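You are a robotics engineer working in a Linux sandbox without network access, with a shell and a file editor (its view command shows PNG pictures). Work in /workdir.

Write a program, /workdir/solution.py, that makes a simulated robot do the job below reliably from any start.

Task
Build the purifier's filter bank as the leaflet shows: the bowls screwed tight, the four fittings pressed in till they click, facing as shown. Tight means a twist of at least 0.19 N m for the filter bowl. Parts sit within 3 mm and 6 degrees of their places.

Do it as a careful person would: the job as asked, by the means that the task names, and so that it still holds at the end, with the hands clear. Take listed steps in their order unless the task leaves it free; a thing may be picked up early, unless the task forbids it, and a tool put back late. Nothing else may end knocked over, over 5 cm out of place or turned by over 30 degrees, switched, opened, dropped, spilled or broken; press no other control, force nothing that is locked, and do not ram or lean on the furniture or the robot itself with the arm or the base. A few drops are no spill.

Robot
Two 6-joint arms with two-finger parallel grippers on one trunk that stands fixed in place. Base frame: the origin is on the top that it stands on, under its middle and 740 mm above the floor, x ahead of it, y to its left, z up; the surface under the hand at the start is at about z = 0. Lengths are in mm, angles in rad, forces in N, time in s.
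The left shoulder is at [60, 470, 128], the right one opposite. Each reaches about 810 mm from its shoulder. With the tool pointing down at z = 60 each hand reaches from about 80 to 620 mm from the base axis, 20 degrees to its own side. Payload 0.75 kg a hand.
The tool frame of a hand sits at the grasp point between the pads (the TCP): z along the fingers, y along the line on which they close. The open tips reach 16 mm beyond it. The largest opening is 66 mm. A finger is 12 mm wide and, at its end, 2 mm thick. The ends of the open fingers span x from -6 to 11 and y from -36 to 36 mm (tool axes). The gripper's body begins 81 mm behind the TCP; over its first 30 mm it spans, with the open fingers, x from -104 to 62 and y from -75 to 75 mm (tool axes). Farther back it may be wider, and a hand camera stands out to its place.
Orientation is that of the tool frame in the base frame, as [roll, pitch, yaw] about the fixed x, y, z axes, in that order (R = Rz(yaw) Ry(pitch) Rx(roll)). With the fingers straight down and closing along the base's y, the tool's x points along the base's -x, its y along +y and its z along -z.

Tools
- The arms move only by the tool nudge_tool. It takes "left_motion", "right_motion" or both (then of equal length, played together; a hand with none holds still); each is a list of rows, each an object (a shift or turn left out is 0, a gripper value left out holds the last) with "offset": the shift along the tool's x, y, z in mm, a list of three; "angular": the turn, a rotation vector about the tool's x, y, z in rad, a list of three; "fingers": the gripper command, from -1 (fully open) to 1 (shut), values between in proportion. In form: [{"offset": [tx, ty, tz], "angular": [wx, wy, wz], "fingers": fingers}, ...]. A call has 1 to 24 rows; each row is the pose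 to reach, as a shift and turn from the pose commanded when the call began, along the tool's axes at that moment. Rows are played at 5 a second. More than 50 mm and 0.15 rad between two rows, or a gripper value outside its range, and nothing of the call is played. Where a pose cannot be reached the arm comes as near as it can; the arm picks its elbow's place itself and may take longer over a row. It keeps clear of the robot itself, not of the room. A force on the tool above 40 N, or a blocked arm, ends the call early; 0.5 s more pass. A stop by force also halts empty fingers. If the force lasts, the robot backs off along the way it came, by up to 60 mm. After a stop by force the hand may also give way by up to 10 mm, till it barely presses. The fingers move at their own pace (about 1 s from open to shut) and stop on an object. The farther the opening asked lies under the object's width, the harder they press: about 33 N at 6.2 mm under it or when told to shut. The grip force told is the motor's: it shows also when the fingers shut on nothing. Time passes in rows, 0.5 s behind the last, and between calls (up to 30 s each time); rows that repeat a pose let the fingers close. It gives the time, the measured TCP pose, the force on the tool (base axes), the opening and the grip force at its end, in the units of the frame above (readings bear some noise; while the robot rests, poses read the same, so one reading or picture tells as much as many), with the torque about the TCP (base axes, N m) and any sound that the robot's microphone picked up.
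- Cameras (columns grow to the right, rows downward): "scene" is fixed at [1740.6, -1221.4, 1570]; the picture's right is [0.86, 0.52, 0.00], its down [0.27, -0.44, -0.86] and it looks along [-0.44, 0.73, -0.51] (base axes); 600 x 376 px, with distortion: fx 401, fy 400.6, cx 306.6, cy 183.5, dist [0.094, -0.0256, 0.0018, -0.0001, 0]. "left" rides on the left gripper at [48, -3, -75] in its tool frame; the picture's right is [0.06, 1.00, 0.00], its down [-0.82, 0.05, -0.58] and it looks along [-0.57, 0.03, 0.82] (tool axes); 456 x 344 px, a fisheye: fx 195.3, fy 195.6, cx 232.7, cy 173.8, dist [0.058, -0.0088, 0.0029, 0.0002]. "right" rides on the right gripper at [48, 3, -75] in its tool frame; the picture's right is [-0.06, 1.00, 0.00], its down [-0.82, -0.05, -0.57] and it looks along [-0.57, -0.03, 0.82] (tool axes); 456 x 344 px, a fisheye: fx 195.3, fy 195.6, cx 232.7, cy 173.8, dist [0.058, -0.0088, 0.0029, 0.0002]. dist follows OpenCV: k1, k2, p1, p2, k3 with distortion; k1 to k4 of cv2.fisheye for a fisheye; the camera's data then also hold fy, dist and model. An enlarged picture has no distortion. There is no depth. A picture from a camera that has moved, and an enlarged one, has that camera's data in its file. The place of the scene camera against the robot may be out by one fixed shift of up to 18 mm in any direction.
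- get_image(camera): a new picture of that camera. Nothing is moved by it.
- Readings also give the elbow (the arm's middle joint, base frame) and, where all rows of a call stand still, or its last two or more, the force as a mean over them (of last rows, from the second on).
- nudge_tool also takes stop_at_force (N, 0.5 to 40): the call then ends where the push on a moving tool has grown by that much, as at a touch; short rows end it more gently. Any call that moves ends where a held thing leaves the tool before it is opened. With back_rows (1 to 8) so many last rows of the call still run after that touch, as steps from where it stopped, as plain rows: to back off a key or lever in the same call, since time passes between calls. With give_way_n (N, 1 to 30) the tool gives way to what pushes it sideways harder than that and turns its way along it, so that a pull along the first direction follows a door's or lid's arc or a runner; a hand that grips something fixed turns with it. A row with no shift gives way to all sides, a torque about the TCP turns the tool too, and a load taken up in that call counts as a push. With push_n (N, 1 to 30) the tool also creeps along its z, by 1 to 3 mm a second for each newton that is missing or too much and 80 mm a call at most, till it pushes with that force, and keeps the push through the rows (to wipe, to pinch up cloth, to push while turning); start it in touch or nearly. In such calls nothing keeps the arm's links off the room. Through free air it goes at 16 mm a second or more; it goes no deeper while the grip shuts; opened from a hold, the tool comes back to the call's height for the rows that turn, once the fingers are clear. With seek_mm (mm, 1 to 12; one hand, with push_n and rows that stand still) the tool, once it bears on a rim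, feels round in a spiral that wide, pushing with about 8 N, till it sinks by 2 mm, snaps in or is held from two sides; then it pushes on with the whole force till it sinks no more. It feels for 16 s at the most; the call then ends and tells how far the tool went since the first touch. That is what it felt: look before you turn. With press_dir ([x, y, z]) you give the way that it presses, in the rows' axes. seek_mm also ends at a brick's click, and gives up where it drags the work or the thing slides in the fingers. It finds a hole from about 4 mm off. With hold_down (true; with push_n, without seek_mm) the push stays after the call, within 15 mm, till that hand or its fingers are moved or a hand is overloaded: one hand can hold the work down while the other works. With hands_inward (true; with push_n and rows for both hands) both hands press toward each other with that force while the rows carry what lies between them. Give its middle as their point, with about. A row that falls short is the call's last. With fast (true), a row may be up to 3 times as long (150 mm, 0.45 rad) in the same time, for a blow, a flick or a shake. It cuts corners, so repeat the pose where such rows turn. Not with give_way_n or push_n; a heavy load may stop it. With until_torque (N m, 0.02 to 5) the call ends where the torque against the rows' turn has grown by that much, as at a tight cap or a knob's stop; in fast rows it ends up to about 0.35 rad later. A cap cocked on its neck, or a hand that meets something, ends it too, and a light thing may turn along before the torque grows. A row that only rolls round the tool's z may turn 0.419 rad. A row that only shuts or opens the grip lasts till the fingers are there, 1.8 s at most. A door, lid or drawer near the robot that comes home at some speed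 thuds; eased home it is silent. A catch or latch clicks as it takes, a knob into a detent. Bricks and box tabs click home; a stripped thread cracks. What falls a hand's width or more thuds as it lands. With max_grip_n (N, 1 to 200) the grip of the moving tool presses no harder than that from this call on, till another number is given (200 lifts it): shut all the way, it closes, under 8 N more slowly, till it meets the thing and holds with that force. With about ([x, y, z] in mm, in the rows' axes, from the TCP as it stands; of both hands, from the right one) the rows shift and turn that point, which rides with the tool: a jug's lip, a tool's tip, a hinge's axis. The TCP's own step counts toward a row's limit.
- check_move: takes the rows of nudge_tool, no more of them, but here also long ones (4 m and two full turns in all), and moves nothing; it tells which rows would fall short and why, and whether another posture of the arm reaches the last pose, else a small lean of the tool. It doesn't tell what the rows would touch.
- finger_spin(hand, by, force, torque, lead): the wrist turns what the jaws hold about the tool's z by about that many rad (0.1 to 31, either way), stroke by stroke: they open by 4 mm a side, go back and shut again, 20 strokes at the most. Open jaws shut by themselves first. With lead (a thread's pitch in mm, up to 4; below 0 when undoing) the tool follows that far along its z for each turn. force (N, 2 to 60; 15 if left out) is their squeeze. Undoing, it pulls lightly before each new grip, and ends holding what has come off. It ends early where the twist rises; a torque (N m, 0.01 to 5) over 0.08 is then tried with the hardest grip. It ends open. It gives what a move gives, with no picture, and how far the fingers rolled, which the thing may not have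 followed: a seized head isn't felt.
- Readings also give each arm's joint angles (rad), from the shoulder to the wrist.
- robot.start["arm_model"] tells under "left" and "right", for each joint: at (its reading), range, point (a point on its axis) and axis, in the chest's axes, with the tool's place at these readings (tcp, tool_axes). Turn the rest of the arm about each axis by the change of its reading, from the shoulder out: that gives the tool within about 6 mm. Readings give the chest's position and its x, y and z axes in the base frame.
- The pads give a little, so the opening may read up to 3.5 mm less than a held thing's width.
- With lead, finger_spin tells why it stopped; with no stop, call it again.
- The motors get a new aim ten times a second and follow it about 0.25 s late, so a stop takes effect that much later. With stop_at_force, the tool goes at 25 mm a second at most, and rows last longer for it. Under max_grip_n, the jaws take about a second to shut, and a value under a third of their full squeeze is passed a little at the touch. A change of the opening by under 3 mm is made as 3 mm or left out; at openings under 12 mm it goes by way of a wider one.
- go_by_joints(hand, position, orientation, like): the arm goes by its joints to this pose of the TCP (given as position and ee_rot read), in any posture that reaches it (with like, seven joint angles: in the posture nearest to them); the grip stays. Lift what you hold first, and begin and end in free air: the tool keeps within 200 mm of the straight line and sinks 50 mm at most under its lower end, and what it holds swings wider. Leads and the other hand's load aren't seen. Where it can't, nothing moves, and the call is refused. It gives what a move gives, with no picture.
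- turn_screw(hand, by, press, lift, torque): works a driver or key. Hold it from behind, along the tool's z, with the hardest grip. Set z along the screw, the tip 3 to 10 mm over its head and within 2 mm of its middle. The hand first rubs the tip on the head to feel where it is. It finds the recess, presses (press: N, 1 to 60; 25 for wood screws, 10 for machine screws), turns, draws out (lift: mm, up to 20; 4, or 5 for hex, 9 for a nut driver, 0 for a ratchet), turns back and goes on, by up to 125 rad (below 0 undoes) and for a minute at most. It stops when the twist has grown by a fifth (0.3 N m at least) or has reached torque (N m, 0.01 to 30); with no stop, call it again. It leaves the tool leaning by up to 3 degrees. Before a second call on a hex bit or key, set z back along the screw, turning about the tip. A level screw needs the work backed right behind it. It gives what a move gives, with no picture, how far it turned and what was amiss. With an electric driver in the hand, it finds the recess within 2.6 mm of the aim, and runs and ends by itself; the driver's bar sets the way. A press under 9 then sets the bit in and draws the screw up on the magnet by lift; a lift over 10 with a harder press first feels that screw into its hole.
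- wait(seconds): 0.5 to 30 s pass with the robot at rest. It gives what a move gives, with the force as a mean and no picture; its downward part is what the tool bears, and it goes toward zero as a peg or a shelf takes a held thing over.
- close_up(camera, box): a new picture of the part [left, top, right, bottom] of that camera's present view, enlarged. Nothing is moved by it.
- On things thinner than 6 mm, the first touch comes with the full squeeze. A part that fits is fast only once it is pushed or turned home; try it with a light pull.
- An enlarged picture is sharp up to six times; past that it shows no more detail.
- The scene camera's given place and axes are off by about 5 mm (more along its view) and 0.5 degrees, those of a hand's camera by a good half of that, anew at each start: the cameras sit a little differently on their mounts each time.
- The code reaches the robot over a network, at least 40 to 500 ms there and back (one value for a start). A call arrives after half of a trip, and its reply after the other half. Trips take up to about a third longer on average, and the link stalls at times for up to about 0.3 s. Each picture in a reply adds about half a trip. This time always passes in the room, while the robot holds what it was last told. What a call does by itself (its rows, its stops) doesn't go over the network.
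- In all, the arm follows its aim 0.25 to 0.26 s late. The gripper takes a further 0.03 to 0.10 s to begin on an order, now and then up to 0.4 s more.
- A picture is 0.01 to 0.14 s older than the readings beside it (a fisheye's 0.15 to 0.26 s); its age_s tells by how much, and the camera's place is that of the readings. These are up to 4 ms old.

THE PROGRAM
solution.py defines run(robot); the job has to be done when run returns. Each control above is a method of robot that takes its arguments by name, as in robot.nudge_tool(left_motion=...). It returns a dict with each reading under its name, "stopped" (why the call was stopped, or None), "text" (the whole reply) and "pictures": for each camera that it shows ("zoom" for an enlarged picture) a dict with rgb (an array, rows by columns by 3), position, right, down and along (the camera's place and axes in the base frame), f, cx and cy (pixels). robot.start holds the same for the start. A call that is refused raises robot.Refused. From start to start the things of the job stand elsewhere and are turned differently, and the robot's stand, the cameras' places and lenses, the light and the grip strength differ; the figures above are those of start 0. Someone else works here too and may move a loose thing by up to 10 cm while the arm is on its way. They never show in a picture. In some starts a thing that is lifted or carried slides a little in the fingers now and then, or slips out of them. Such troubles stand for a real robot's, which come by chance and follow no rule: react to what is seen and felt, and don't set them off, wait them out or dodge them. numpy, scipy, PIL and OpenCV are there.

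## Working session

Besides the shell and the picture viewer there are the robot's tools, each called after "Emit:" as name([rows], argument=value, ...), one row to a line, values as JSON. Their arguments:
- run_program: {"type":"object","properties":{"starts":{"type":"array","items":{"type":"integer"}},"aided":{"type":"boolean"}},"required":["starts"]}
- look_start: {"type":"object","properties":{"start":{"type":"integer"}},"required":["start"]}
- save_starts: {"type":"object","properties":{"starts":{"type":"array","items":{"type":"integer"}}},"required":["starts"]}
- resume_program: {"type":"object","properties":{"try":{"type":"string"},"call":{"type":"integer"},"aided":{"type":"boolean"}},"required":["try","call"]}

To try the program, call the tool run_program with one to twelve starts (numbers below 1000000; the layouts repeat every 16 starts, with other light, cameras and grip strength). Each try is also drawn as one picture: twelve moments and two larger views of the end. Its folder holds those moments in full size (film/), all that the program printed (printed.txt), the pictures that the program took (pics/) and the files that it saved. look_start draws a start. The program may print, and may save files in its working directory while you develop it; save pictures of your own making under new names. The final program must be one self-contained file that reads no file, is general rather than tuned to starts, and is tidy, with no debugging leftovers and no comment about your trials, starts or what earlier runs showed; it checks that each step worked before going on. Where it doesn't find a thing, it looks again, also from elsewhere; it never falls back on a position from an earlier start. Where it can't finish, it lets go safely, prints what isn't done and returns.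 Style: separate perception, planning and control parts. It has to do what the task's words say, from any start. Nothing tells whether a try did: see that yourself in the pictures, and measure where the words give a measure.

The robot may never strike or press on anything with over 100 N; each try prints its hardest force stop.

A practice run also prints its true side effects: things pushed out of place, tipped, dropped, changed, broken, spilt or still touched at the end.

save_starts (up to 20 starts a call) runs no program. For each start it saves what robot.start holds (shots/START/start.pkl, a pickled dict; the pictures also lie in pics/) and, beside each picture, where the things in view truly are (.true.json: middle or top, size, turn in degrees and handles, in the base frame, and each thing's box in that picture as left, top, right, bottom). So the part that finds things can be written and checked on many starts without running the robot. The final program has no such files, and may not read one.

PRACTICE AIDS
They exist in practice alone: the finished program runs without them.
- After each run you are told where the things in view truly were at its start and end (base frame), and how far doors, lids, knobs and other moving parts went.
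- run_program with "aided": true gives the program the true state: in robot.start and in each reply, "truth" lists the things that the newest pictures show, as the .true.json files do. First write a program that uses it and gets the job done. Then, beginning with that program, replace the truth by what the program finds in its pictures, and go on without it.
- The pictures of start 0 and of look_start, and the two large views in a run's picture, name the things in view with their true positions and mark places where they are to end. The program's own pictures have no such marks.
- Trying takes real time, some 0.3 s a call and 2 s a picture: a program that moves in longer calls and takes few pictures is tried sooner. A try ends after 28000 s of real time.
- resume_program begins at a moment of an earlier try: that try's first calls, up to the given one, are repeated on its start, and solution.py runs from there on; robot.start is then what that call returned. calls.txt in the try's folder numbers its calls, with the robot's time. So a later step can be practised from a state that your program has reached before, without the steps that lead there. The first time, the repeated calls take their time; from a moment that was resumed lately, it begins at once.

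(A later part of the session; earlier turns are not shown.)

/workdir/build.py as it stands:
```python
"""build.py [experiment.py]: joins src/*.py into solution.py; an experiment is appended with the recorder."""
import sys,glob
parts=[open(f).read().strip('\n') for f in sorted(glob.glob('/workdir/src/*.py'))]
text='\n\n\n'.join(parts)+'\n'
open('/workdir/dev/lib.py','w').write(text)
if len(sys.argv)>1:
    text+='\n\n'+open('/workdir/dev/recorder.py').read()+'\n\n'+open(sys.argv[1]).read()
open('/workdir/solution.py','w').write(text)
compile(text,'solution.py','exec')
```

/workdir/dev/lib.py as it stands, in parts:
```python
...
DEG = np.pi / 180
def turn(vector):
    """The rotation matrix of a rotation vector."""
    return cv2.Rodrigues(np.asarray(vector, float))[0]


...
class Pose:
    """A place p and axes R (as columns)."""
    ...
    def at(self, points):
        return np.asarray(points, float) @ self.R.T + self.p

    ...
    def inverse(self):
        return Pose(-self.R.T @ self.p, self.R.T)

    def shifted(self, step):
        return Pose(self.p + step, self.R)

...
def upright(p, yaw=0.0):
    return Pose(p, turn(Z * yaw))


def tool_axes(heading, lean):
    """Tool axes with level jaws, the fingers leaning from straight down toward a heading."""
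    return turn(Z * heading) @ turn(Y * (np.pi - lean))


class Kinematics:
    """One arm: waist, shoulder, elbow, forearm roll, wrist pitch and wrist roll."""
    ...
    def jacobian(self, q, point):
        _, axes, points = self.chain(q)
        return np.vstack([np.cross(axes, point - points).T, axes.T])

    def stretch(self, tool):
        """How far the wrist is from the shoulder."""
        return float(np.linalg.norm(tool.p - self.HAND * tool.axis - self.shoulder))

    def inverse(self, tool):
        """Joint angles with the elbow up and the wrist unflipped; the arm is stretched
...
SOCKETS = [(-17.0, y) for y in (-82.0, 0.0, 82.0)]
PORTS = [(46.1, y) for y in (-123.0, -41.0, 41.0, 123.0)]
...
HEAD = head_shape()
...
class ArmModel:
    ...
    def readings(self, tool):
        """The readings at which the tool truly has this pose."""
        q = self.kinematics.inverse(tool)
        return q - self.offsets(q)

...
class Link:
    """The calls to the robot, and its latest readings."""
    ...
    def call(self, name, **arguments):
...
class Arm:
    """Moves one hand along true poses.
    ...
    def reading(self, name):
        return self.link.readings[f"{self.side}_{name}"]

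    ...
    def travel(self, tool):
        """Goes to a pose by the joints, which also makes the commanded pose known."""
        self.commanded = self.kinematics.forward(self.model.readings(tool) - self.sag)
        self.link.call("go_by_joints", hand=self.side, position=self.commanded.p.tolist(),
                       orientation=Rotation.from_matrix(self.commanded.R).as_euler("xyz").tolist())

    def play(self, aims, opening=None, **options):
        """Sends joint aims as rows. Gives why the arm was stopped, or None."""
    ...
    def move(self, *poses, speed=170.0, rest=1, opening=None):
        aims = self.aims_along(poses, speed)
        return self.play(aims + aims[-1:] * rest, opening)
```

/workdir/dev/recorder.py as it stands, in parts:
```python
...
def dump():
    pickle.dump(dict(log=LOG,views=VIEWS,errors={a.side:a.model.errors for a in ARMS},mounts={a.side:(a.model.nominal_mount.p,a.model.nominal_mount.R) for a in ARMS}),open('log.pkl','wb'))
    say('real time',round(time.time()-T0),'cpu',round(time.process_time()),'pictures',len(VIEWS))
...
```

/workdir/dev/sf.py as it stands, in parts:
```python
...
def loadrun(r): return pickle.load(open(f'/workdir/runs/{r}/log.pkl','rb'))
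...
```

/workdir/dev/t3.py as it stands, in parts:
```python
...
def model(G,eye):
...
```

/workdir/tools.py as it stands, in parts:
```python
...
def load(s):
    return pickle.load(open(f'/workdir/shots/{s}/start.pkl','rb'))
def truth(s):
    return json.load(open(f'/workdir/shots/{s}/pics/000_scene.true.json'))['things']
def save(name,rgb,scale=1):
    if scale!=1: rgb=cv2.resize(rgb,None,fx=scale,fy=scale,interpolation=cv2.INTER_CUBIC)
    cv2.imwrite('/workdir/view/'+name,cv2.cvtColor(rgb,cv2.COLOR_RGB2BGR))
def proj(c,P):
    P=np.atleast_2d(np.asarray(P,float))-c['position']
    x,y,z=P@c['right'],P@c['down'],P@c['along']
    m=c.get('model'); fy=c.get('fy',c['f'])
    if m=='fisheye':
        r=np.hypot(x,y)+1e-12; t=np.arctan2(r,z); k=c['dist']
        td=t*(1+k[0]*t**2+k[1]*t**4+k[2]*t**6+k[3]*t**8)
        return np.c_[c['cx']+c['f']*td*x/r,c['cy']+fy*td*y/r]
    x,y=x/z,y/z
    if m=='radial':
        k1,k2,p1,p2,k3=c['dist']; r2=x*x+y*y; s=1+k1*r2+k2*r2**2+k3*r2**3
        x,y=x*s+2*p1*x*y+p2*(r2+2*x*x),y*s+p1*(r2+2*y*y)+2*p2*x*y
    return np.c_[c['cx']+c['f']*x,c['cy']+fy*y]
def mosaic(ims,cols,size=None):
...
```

View /workdir/view/b.png

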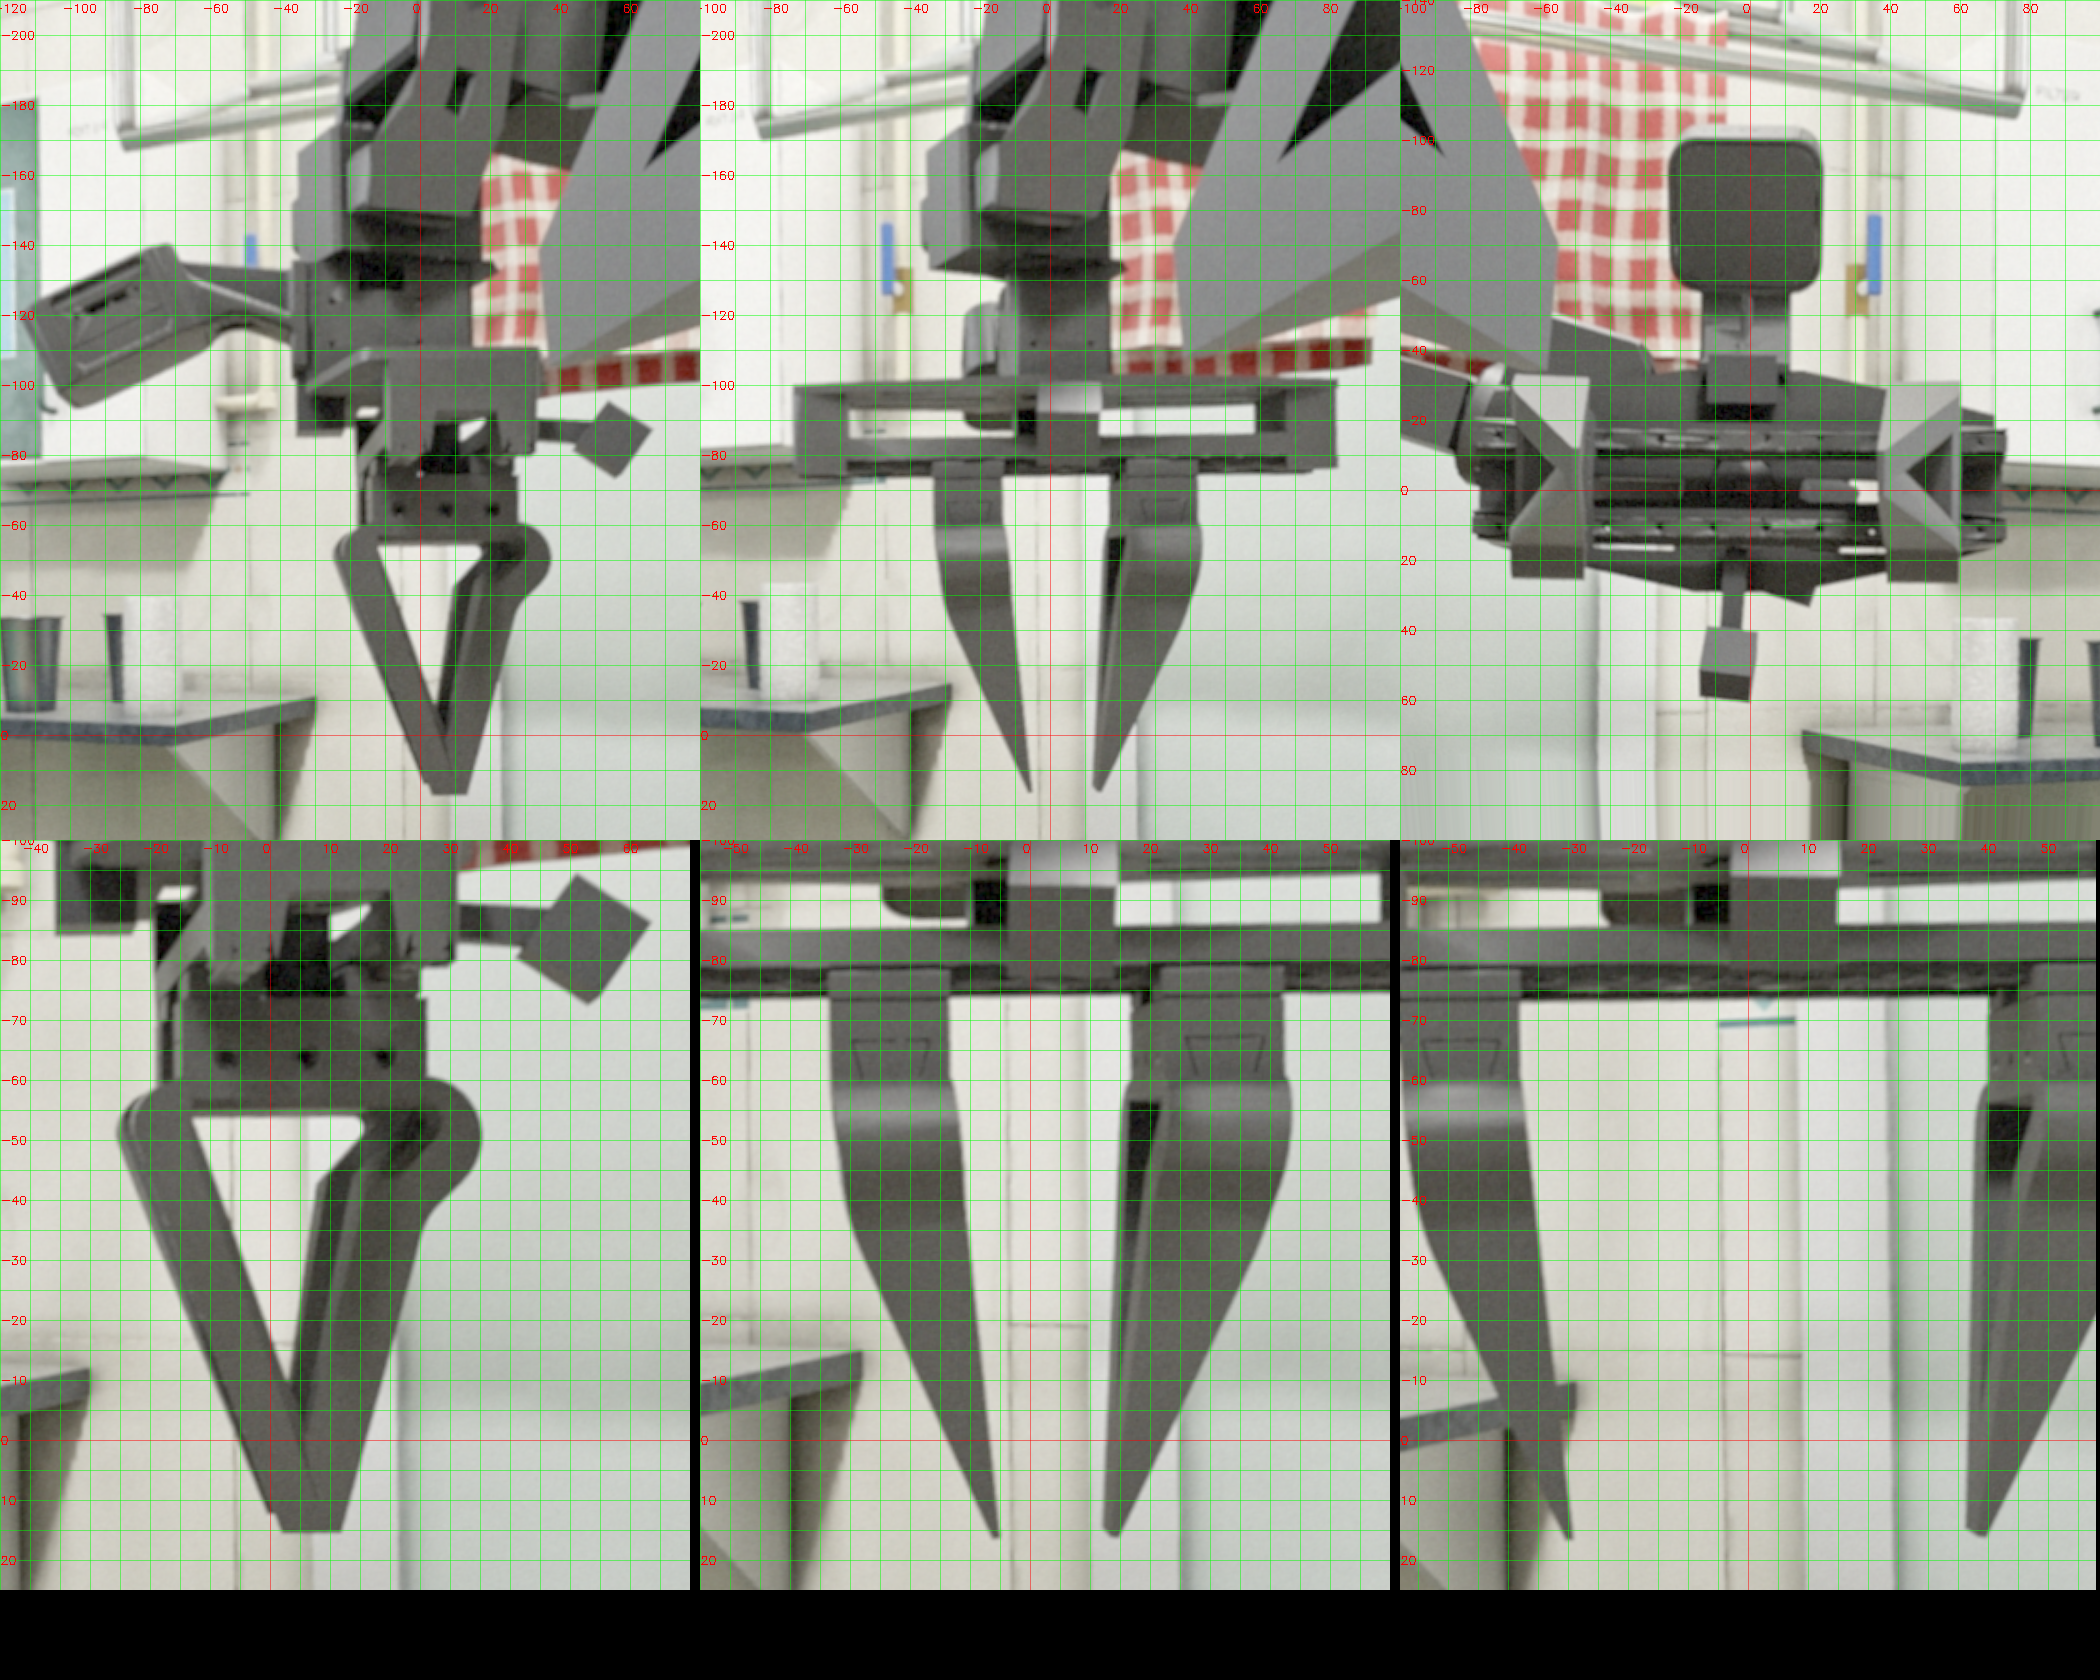

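View /workdir/view/a.png

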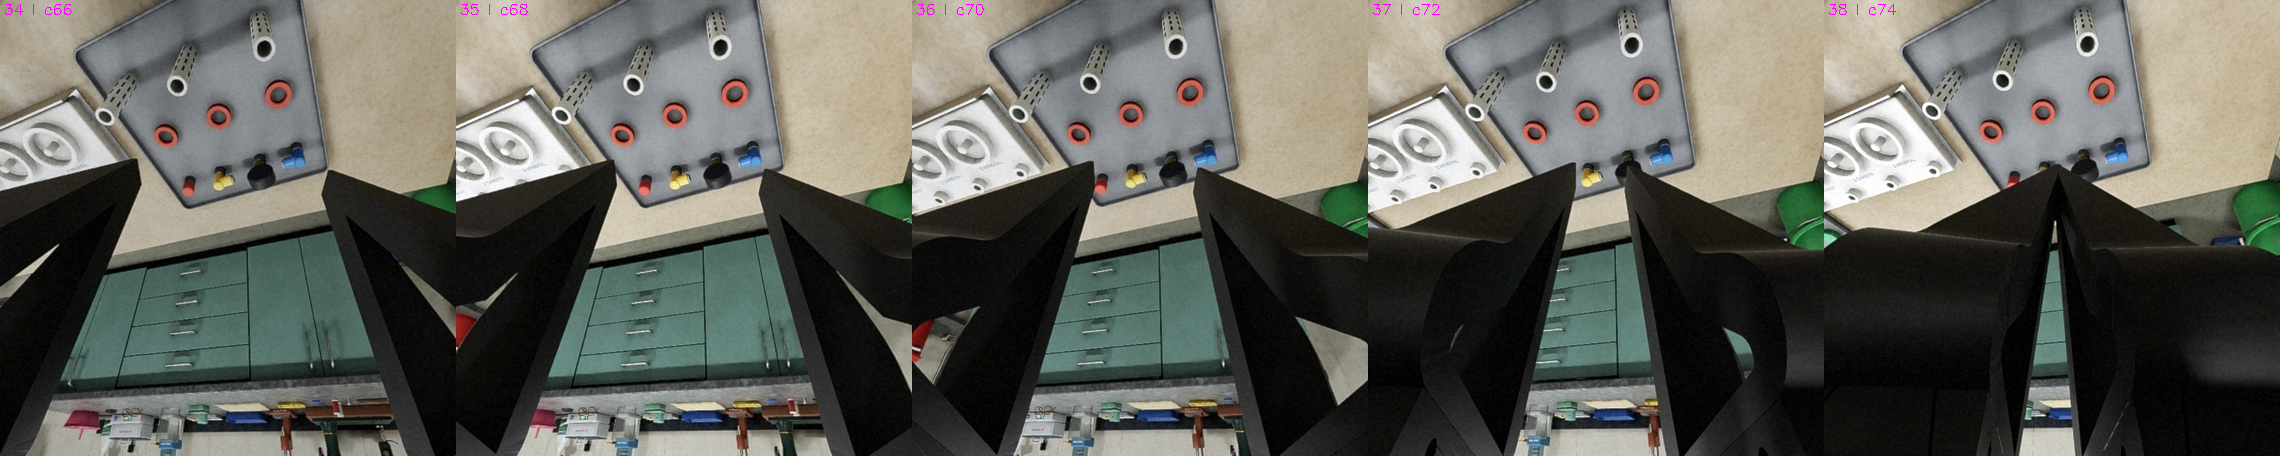

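```bash
cd /workdir
cat > dev/t14.py <<'E'
from sf import *
from tools import truth
def box(x,y,z,step=14):
    g=np.stack(np.meshgrid(*[np.linspace(a,b,max(2,int((b-a)/step)+2)) for a,b in (x,y,z)],indexing='ij'),-1).reshape(-1,3); return g
FING=np.array([[15.5,-2.5,7.5,0,2],[0,-9,12,1.3,9.5],[-35,-24,21,4.3,25],[-50,-29,30,5.6,29],[-60,-24,26,6.5,29],[-75,-19,22,6.5,29]])
def hand(op):
    P=[box((-18,18),(-75,75),(-102,-75)),box((-32,30),(-45,45),(-104,-94)),box((37,59),(-11,11),(-94,-73)),box((-112,-58),(-22,22),(-140,-96)),box((-38,28),(-30,30),(-200,-104),25)]
    for z in np.r_[15.5,8,0,-10,-20,-35,-50,-60,-75]:
        a=[np.interp(-z,-FING[:,0],FING[:,k]) for k in range(1,5)]
        P.append([[x,s*(op/2+y),z] for s in (-1,1) for x in np.linspace(a[0],a[1],3) for y in a[2:]])
    return np.vstack(P)
def clear(P,cyl):
    d=P[:,2].copy()
    for c,r,top in cyl:
        a=np.hypot(*(P[:,:2]-c[:2]).T)-r; b=P[:,2]-top
        d=np.minimum(d,np.where((a>0)&(b>0),np.hypot(a,b),np.maximum(a,b)))
    return d.min()
K={'L':Kinematics([60,470,128]),'R':Kinematics([60,-470,128])}
def best(k,point,cyl,op,need=5):
    H=hand(op); out=[]; b=(-99,)
    for lean in np.arange(0,71,5):
        for hd in np.arange(-130,131,10):
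          for roll in ((0,) if 0 else (0,30,-30,60,-60,90,-90) if lean<=10 else (0,)):
            R=tool_axes(hd*DEG,lean*DEG)@turn(Z*roll*DEG); t=Pose(point-R@[2.5,0,11],R)
            if max(k.stretch(t),k.stretch(t.shifted(Z*20)))>592: continue
            c=clear(t.at(H),cyl)
            if c>need: return f'{lean:2d}/{hd:4d}   '
            if c>b[0]: b=(c,lean,hd)
    return '  none    ' if len(b)==1 else f'{b[1]:2d}/{b[2]:4d}x{int(b[0]):<2d}'
if __name__=='__main__':
  print(set(t['name'] for s in range(16) for t in truth(s)))
  for s in range(16):
    h=[t for t in truth(s) if t['name']=='filter head'][0]
    for pull in (0,45):
        head=upright([h['centre'][0]-pull,h['centre'][1],0],(h['yaw']-90)*DEG)
        cyl=[(head.at([*xy,0]),27,137) for xy in SOCKETS]
        row=[]
        for a in 'LR':
            for i,z in enumerate((58,66,52,58)):
                row.append(best(K[a],head.at([*PORTS[i],z]),cyl,24))
        print(s,head.p[:2],round(head.yaw/DEG),' '.join(row[:4]),'|',' '.join(row[4:]))
E
cd dev; time python3 t14.py
```

```text
{'filter head', 'mineral cartridge', 'sediment cartridge', 'carbon cartridge', 'rubber seal', 'core tube', 'end cap', 'pressure gauge', 'outlet elbow', 'flush stopper', 'filter bowl', 'inlet elbow'}
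0 [419. -38.] 1 65/ -80x-13 45/ -90x-4 50/-120     0/-130    |  0/-130     0/-130    60/ 120    60/  90x-8
0 [374. -38.] 1 55/ -90x-8 50/-110x1  10/-110     0/-130    |  0/-130     0/-130    10/  90    60/ 110x-2
1 [511.  25.] 4 70/ -50x-19 50/ -80x-9 60/-100     5/ -80    | 20/  70    65/  90x-7 70/  60x-20   none    
1 [466.  25.] 4 60/ -80x-10 45/ -90x-4 45/-110     0/-130    | 10/  30    65/ 110    60/  90x-10 70/  60x-20
2 [524.  23.] -1 70/ -70x-22 55/ -80x-13 70/-100x4  10/ -40    | 20/  70    70/  90x-3 65/  80x-13   none    
2 [479.  23.] -1 65/ -80x-17 55/ -90x-5 50/-110     0/-130    | 10/  30    70/ 100    60/  90x-10 70/  60x-21
3 [461. -33.] -1 70/ -70x-22 55/ -90x-5 60/-110    10/-100    |  0/-130    25/ 110    55/  90x-8 60/  90x-10
3 [416. -33.] -1 70/ -90x-14 70/-110x-2 45/-120     0/-130    |  0/-130     0/-130    60/ 120    50/  90x-8
4 [404. -33.] -7 60/ -90x-10 50/-100x-3 45/-120     0/-130    |  0/-130     0/-130    45/ 110    45/  90x-4
4 [359. -33.] -7 55/-100x-8 70/-120x4  10/-120     0/-130    |  0/-130     0/-130    10/  90    50/ 110   
5 [461. -27.] 11 65/ -60x-20 45/ -80x-4 40/-110     0/-130    |  5/  40    70/ 110x4  60/ 100x-8 55/  90x-17
5 [416. -27.] 11 60/ -80x-10 65/-110    10/-100     0/-130    |  0/-130     5/  60    60/ 120x-2 60/ 100x-8
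6 [485.  16.] -6 70/ -60x-19 50/ -90x-9 65/-110    10/ -90    |  5/  20    55/ 100    60/  80x-10 70/  50x-20
6 [440.  16.] -6 60/ -90x-10 45/-100x-4 45/-120     0/-130    |  0/-130    30/ 110    50/ 100x-6 60/  80x-10
7 [501.  13.] 5 70/ -50x-19 55/ -80x-8 60/-100     5/ -90    | 20/  70    70/ 100x0  65/  90x-12 70/  60x-19
7 [456.  13.] 5 60/ -80x-10 40/ -90x-3 45/-110     0/-130    |  5/  30    60/ 110    60/  90x-10 70/  60x-19
8 [452. -30.] 5 70/ -50x-19 50/ -90x-6 45/-110     0/-130    |  0/-130    55/ 120    50/ 100x-8 60/  90x-10
8 [407. -30.] 5 60/ -80x-10 60/-110    10/ -90     0/-130    |  0/-130     0/-130    50/ 120    50/ 100x-8
9 [534.  19.] 4 70/ -50x-19 60/ -80x-10 70/-100    10/ -50    | 30/  60    65/  90x-7 70/  60x-20   none    
9 [489.  19.] 4 70/ -80x-15 50/ -90x-4 50/-110     0/-130    | 15/  70    70/ 100x1  60/  90x-10 70/  60x-20
10 [453.  23.] -2 60/ -90x-8 45/-100x-3 50/-120     0/-130    |  0/-130    45/ 110    55/  90x-6 65/  70x-19
10 [408.  23.] -2 60/ -90x-8 60/-120     5/-130     0/-130    |  0/-130    20/ 110    60/ 110x2  60/  90x-10
11 [454.  20.] -2 60/ -90x-8 45/-100x-3 50/-110     0/-130    |  0/-130    45/ 110    55/  90x-6 65/  70x-19
11 [409.  20.] -2 60/ -90x-8 65/-120     5/-130     0/-130    |  0/-130    10/  90    60/ 110x2  60/  90x-10
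12 [448.  16.] 3 60/ -80x-10 70/-110x4  10/ -90     0/-130    |  5/  30    55/ 110    60/  90x-9 55/  60x-22
12 [403.  16.] 3 50/ -90x-8 40/-110     5/-130     0/-130    |  0/-130    25/ 120    50/ 110x-5 60/  90x-9
13 [513.  20.] -10 70/ -20x-20 65/ -90x-15 70/-100x-4 25/ -80    | 10/  20    60/ 100    60/  80x-9   none    
13 [468.  20.] -10 65/ -90x-15 55/-100x-5 70/-110     5/ -90    |  0/-130    45/ 110    55/  80x-9 65/  70x-15
14 [404. -28.] 2 60/ -80x-11 60/-110x2  10/ -90     0/-130    |  0/-130     0/-130    45/ 120    60/  90x-8
14 [359. -28.] 2 55/ -90x-6 40/-110     5/-130     0/-130    |  0/-130     0/-130    10/ 110    70/ 120   
15 [443.  27.] 3 55/ -90x-8 70/-110x4  10/-110     0/-130    |  5/  30    55/ 110    60/  90x-9 55/  60x-22
15 [398.  27.] 3 40/ -90x-7 30/-110     5/-130     0/-130    |  0/-130    30/ 120    50/ 110x-5 60/  90x-9
real	0m6.618s
user	0m6.711s
sys	0m0.048s
```

```bash
cd /workdir; cat > dev/t15.py <<'E'
from sf import *
from tools import truth,load,proj
ims=[]
for s in range(16):
    c=load(s)['pictures']['scene']; c={**c,**{k:np.array(c[k]) for k in('position','right','down','along')}}
    x,y=np.meshgrid(np.arange(0,720,1.6),np.arange(-680,680,1.6),indexing='ij')
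    px=proj(c,np.c_[x.ravel(),y.ravel(),0*x.ravel()]).reshape(*x.shape,2).astype(np.float32)
    im=cv2.remap(c['rgb'],px[...,0],px[...,1],cv2.INTER_CUBIC)[:,130:-170].copy()
    for a in (200,300,400): im[int(a/1.6),::3]=(255,0,0)
    h=[t for t in truth(s) if t['name']=='filter head'][0]
    cv2.putText(im,f"{s} {h['centre'][:2]}",(3,14),0,.5,(255,0,255),1); ims.append(im)
save('a.png',mosaic(ims,4))
E
cd dev; python3 t15.py
```

```text
(no output)
```

View /workdir/view/a.png

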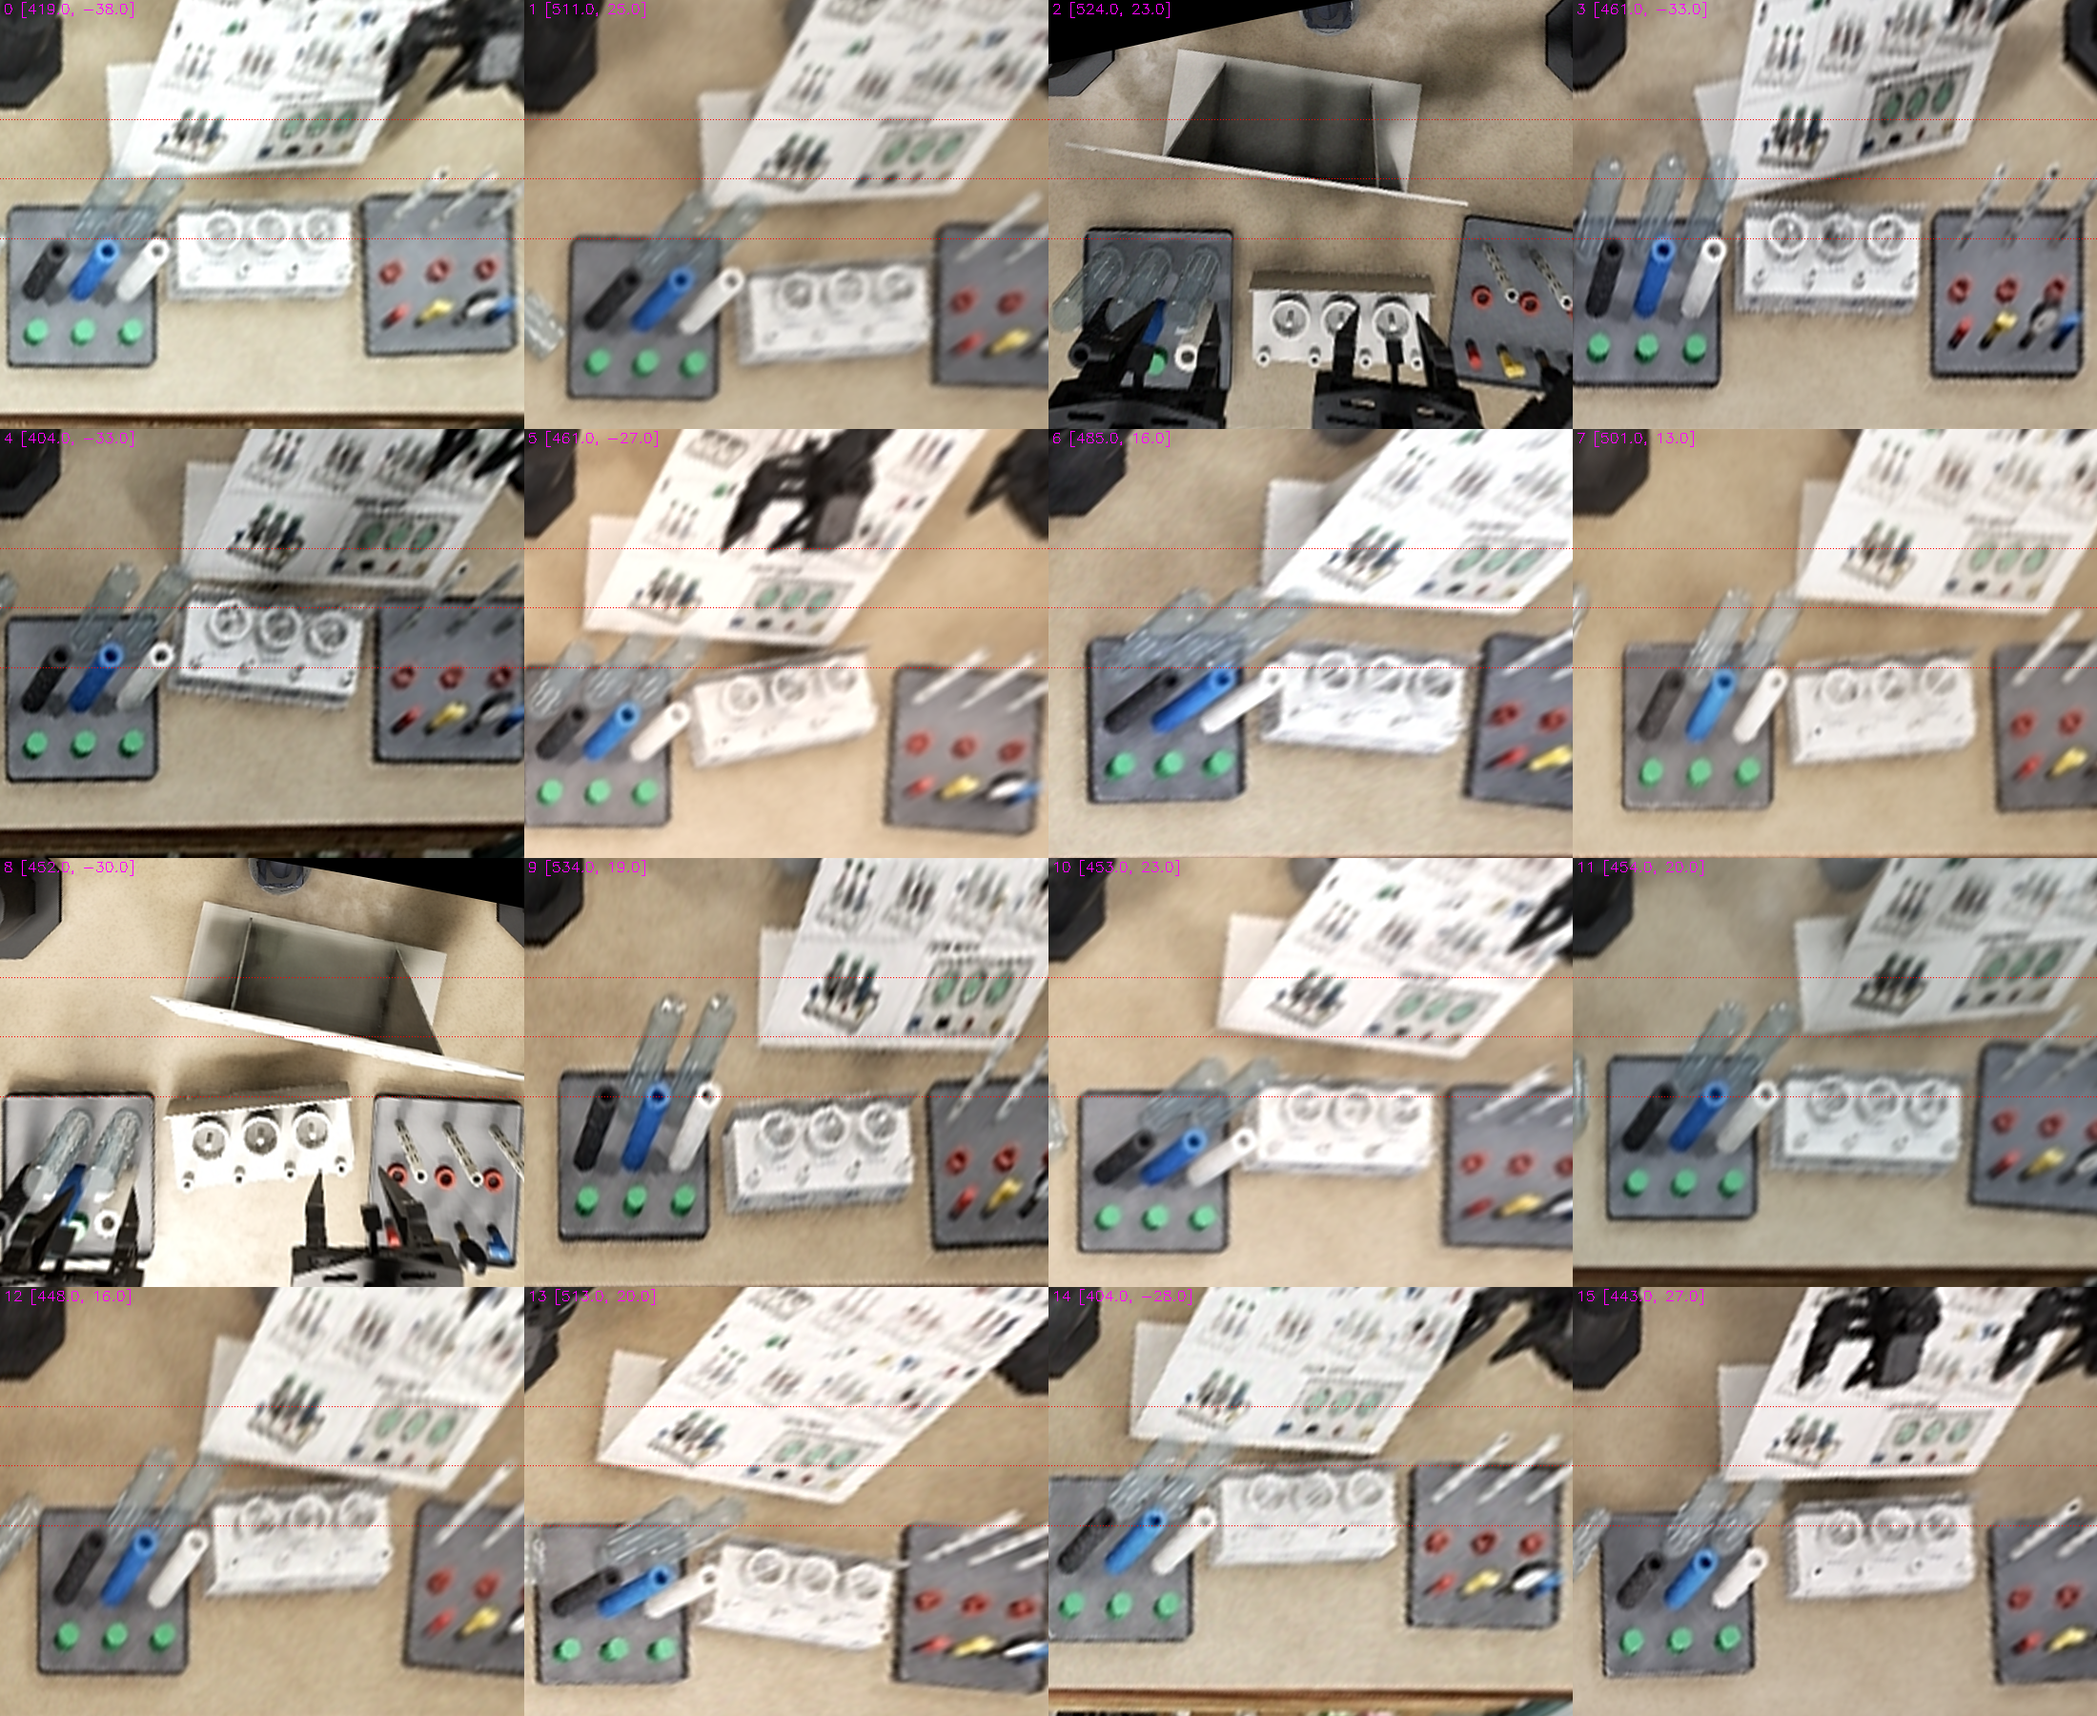

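```bash
cd /workdir
cat > dev/t16.py <<'E'
from sf import *
K={'left':Kinematics([60.1,470.1,127.9]),'right':Kinematics([60.1,-469.9,127.9])}
for run in ('007_start0','008_start0'):
  d=loadrun(run)
  for side in K:
    D=[];T=[];Q=[]
    for name,args,r,cmd,dt in d['log']:
        if name!='nudge_tool' or f'{side}_motion' not in args: continue
    # commanded is updated after the call: take it from the next entry
    L=d['log']
    for i in range(len(L)-1):
        name,args,r,_,dt=L[i]
        if name!='nudge_tool' or f'{side}_motion' not in args: continue
        c=Pose(*L[i+1][3][side]); k=K[side]
        m=Pose(r[side+'_position'],Rotation.from_euler('xyz',r[side+'_ee_rot']).as_matrix())
        q=k.inverse(m); u=k.inverse(c); J=k.jacobian(q,m.p); J[:3]/=1000
        tau=J.T@np.r_[r[side+'_wrist_force'],r[side+'_ft_torque']]
        D.append((q-u)*1000);T.append(tau);Q.append(q)
    D,T,Q=map(np.array,(D,T,Q))
    print(run,side,len(D))
    for j in range(6):
        A=np.c_[T[:,j],np.ones(len(D))]
        if j in(1,2): A=np.c_[A,np.sin(Q[:,1]+Q[:,2]),np.sin(Q[:,1]+.2)]
        w=np.linalg.lstsq(A,D[:,j],rcond=None)[0]
        print('  joint',j,'mrad/Nm,..',w,'kp',round(1000/w[0]),'res',np.std(D[:,j]-A@w).round(2),'sd',D[:,j].std().round(2),'tau sd',T[:,j].std().round(3))
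print(L[40][2]['text']); print(L[40][1])
E
cd dev; python3 t16.py
```

```text
007_start0 left 24
  joint 0 mrad/Nm,.. [0.77 2.57] kp 1302 res 2.53 sd 2.54 tau sd 0.329
  joint 1 mrad/Nm,.. [   1.95 -161.91  179.54    2.45] kp 513 res 11.49 sd 13.19 tau sd 0.64
  joint 2 mrad/Nm,.. [  5.14 -18.04  25.18  -9.51] kp 194 res 6.36 sd 8.23 tau sd 1.032
  joint 3 mrad/Nm,.. [-19.06  -3.08] kp -52 res 5.41 sd 6.0 tau sd 0.136
  joint 4 mrad/Nm,.. [-0.4   4.97] kp -2487 res 6.08 sd 6.08 tau sd 0.672
  joint 5 mrad/Nm,.. [11.38  5.07] kp 88 res 7.26 sd 7.26 tau sd 0.017
007_start0 right 44
  joint 0 mrad/Nm,.. [ 5.42 -1.44] kp 184 res 3.66 sd 3.89 tau sd 0.24
  joint 1 mrad/Nm,.. [   2.67 -104.5   119.13    0.42] kp 374 res 16.12 sd 16.44 tau sd 0.625
  joint 2 mrad/Nm,.. [  4.91 -94.96 103.25  -0.64] kp 204 res 5.14 sd 8.88 tau sd 1.351
  joint 3 mrad/Nm,.. [-13.61   0.2 ] kp -73 res 4.12 sd 4.41 tau sd 0.116
  joint 4 mrad/Nm,.. [-2.64  2.13] kp -379 res 4.48 sd 4.96 tau sd 0.802
  joint 5 mrad/Nm,.. [ 9.94 -0.23] kp 101 res 5.81 sd 5.81 tau sd 0.022
008_start0 left 50
  joint 0 mrad/Nm,.. [2.49 1.87] kp 401 res 2.72 sd 2.94 tau sd 0.45
  joint 1 mrad/Nm,.. [  3.72 -48.49  56.81  12.8 ] kp 269 res 12.64 sd 17.01 tau sd 3.11
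  joint 2 mrad/Nm,.. [  3.07  24.21 -18.35  -0.5 ] kp 326 res 7.06 sd 9.71 tau sd 2.184
  joint 3 mrad/Nm,.. [ 2.87 -1.36] kp 348 res 3.72 sd 3.75 tau sd 0.16
  joint 4 mrad/Nm,.. [0.2  0.66] kp 5050 res 8.48 sd 8.48 tau sd 0.906
  joint 5 mrad/Nm,.. [56.87  1.02] kp 18 res 2.98 sd 3.19 tau sd 0.02
008_start0 right 9
  joint 0 mrad/Nm,.. [4.57 0.98] kp 219 res 2.42 sd 2.79 tau sd 0.303
  joint 1 mrad/Nm,.. [-13.75 -26.34  42.47  17.82] kp -73 res 16.4 sd 17.17 tau sd 0.466
  joint 2 mrad/Nm,.. [  3.08 -34.61  39.79   6.55] kp 325 res 2.97 sd 7.05 tau sd 1.534
  joint 3 mrad/Nm,.. [-31.06  -3.17] kp -32 res 4.02 sd 4.91 tau sd 0.091
  joint 4 mrad/Nm,.. [-1.42  0.84] kp -705 res 3.71 sd 4.01 tau sd 1.07
  joint 5 mrad/Nm,.. [-18.11   2.58] kp -55 res 3.9 sd 3.92 tau sd 0.025
4.80 times; it has an f, cx and cy of its own
{'camera': 'right', 'box': [239, 60, 315, 136]}
```

```bash
cd /workdir; cat > dev/e4.py <<'E'
@recorded
def run(robot):
    link=Link(robot); L=Arm(link,'left'); R=Arm(link,'right')
    for arm,sg in ((L,1),(R,-1)):
        arm.travel(Pose([350,sg*430,300],tool_axes(0,0.1)))
    data=[]
    def step(arm,u,rows=1,wait=0):
        if wait: link.call('wait',seconds=wait)
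        else: arm.play([u]*rows)
        data.append((arm.side,u.copy(),arm.q,link.readings['time'],arm.reading('wrist_force'),arm.reading('ft_torque')))
    for arm,t in ((L,Pose([470,60,200],tool_axes(-.75,.6))),(R,Pose([440,-330,200],tool_axes(.3,.1)))):
        arm.move(t,rest=2)
        u0=arm.model.readings(t)-arm.sag
        amp=np.array([.012,.036,.02,.014,.014,.014])
        for k in np.r_[np.linspace(0,1,13),np.linspace(1,-1,25)[1:],np.linspace(-1,.8,19)[1:]]:
            step(arm,u0+amp*k)
        u=u0+amp*.8
        for w in (1,3,8): step(arm,u,wait=w)
        for k in (-.8,.8,-.8,0,1.5,0,-1.5,-1.5,-1.5):
            step(arm,u0+amp*k)
        arm.move(Pose([350,330*np.sign(arm.kinematics.shoulder[1]),280],tool_axes(0,0.2)))
    pickle.dump(data,open('steps.pkl','wb'))
E
python3 build.py dev/e4.py
```

```text
(no output)
```

Emit:
run_program(starts=[0,7], aided=true)

```text
start 0: the program ran to its end; ended at 158 s after 140 calls; force stops 0; side effects: none; picture: runs/009_start0/film.png
truly, at the start (base frame, mm): filter head middle [419.0, -38.0, 24.0], turned 91.0 degrees; core tube middle [366.0, 185.0, 52.0], turned 92.0 degrees; rubber seal middle [446.0, 188.0, 9.0], turned 92.0 degrees; sediment cartridge middle [472.0, -255.0, 44.0], turned 90.0 degrees; end cap middle [550.0, -415.0, 11.0], turned 90.0 degrees; core tube middle [363.0, 265.0, 52.0], turned 92.0 degrees; rubber seal middle [443.0, 268.0, 9.0], turned 92.0 degrees; carbon cartridge middle [472.0, -415.0, 44.0], turned 90.0 degrees; end cap middle [550.0, -335.0, 11.0], turned 90.0 degrees; core tube middle [361.0, 345.0, 52.0], turned 92.0 degrees; rubber seal middle [441.0, 348.0, 9.0], turned 92.0 degrees; mineral cartridge middle [472.0, -335.0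, 44.0], turned 90.0 degrees; end cap middle [550.0, -255.0, 11.0], turned 90.0 degrees; filter bowl middle [398.0, -527.0, 28.0], turned 58.0 degrees; filter bowl middle [385.0, -335.0, 60.0], turned 90.0 degrees; filter bowl middle [385.0, -255.0, 60.0], turned 90.0 degrees
truly, at the end (base frame, mm): filter head middle [419.0, -38.0, 24.0], turned 91.0 degrees; core tube middle [366.0, 185.0, 52.0], turned 92.0 degrees; rubber seal middle [446.0, 188.0, 9.0], turned 92.0 degrees; sediment cartridge middle [472.0, -255.0, 44.0], turned 90.0 degrees; end cap middle [550.0, -415.0, 11.0], turned 90.0 degrees; core tube middle [363.0, 265.0, 52.0], turned 92.0 degrees; rubber seal middle [443.0, 268.0, 9.0], turned 92.0 degrees; carbon cartridge middle [472.0, -415.0, 44.0], turned 90.0 degrees; end cap middle [550.0, -335.0, 11.0], turned 90.0 degrees; core tube middle [361.0, 345.0, 52.0], turned 92.0 degrees; rubber seal middle [441.0, 348.0, 9.0], turned 92.0 degrees; mineral cartridge middle [472.0, -335.0, 44.0], turned 90.0 degrees; end cap middle [550.0, -255.0, 11.0], turned 90.0 degrees; filter bowl middle [398.0, -527.0, 28.0], turned 58.0 degrees; filter bowl middle [375.0, -384.0, 60.0], turned 90.0 degrees; filter bowl middle [385.0, -255.0, 60.0], turned 90.0 degrees

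start 7: the program ran to its end; ended at 178 s after 140 calls; force stops 0; side effects: none; picture: runs/009_start7/film.png
truly, at the start (base frame, mm): filter head middle [501.0, 13.0, 24.0], turned 95.0 degrees; core tube middle [440.0, 251.0, 52.0], turned 92.0 degrees; sediment cartridge middle [522.0, -205.0, 44.0], turned 90.0 degrees; end cap middle [600.0, -365.0, 11.0], turned 90.0 degrees; core tube middle [437.0, 331.0, 52.0], turned 92.0 degrees; carbon cartridge middle [522.0, -365.0, 44.0], turned 90.0 degrees; end cap middle [600.0, -285.0, 11.0], turned 90.0 degrees; core tube middle [433.0, 410.0, 52.0], turned 92.0 degrees; rubber seal middle [513.0, 414.0, 9.0], turned 92.0 degrees; mineral cartridge middle [522.0, -285.0, 44.0], turned 90.0 degrees; end cap middle [600.0, -205.0, 11.0], turned 90.0 degrees; filter bowl middle [378.0, -523.0, 28.0], turned -110.0 degrees; filter bowl middle [435.0, -285.0, 60.0], turned 90.0 degrees; filter bowl middle [435.0, -205.0, 60.0], turned 90.0 degrees; inlet elbow middle [598.0, 415.0, 25.0], turned 92.0 degrees; outlet elbow middle [603.0, 310.0, 25.0], turned 92.0 degrees
truly, at the end (base frame, mm): filter head middle [501.0, 13.0, 24.0], turned 95.0 degrees; core tube middle [440.0, 251.0, 52.0], turned 92.0 degrees; rubber seal middle [520.0, 254.0, 9.0], turned 92.0 degrees; sediment cartridge middle [522.0, -205.0, 44.0], turned 90.0 degrees; end cap middle [600.0, -365.0, 11.0], turned 90.0 degrees; core tube middle [437.0, 331.0, 52.0], turned 92.0 degrees; rubber seal middle [516.0, 334.0, 9.0], turned 92.0 degrees; carbon cartridge middle [522.0, -365.0, 44.0], turned 90.0 degrees; end cap middle [600.0, -285.0, 11.0], turned 90.0 degrees; core tube middle [433.0, 410.0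, 52.0], turned 92.0 degrees; rubber seal middle [513.0, 414.0, 9.0], turned 92.0 degrees; mineral cartridge middle [522.0, -285.0, 44.0], turned 90.0 degrees; end cap middle [600.0, -205.0, 11.0], turned 90.0 degrees; filter bowl middle [378.0, -523.0, 28.0], turned -110.0 degrees; filter bowl middle [435.0, -285.0, 60.0], turned 90.0 degrees; filter bowl middle [435.0, -205.0, 60.0], turned 90.0 degrees
```

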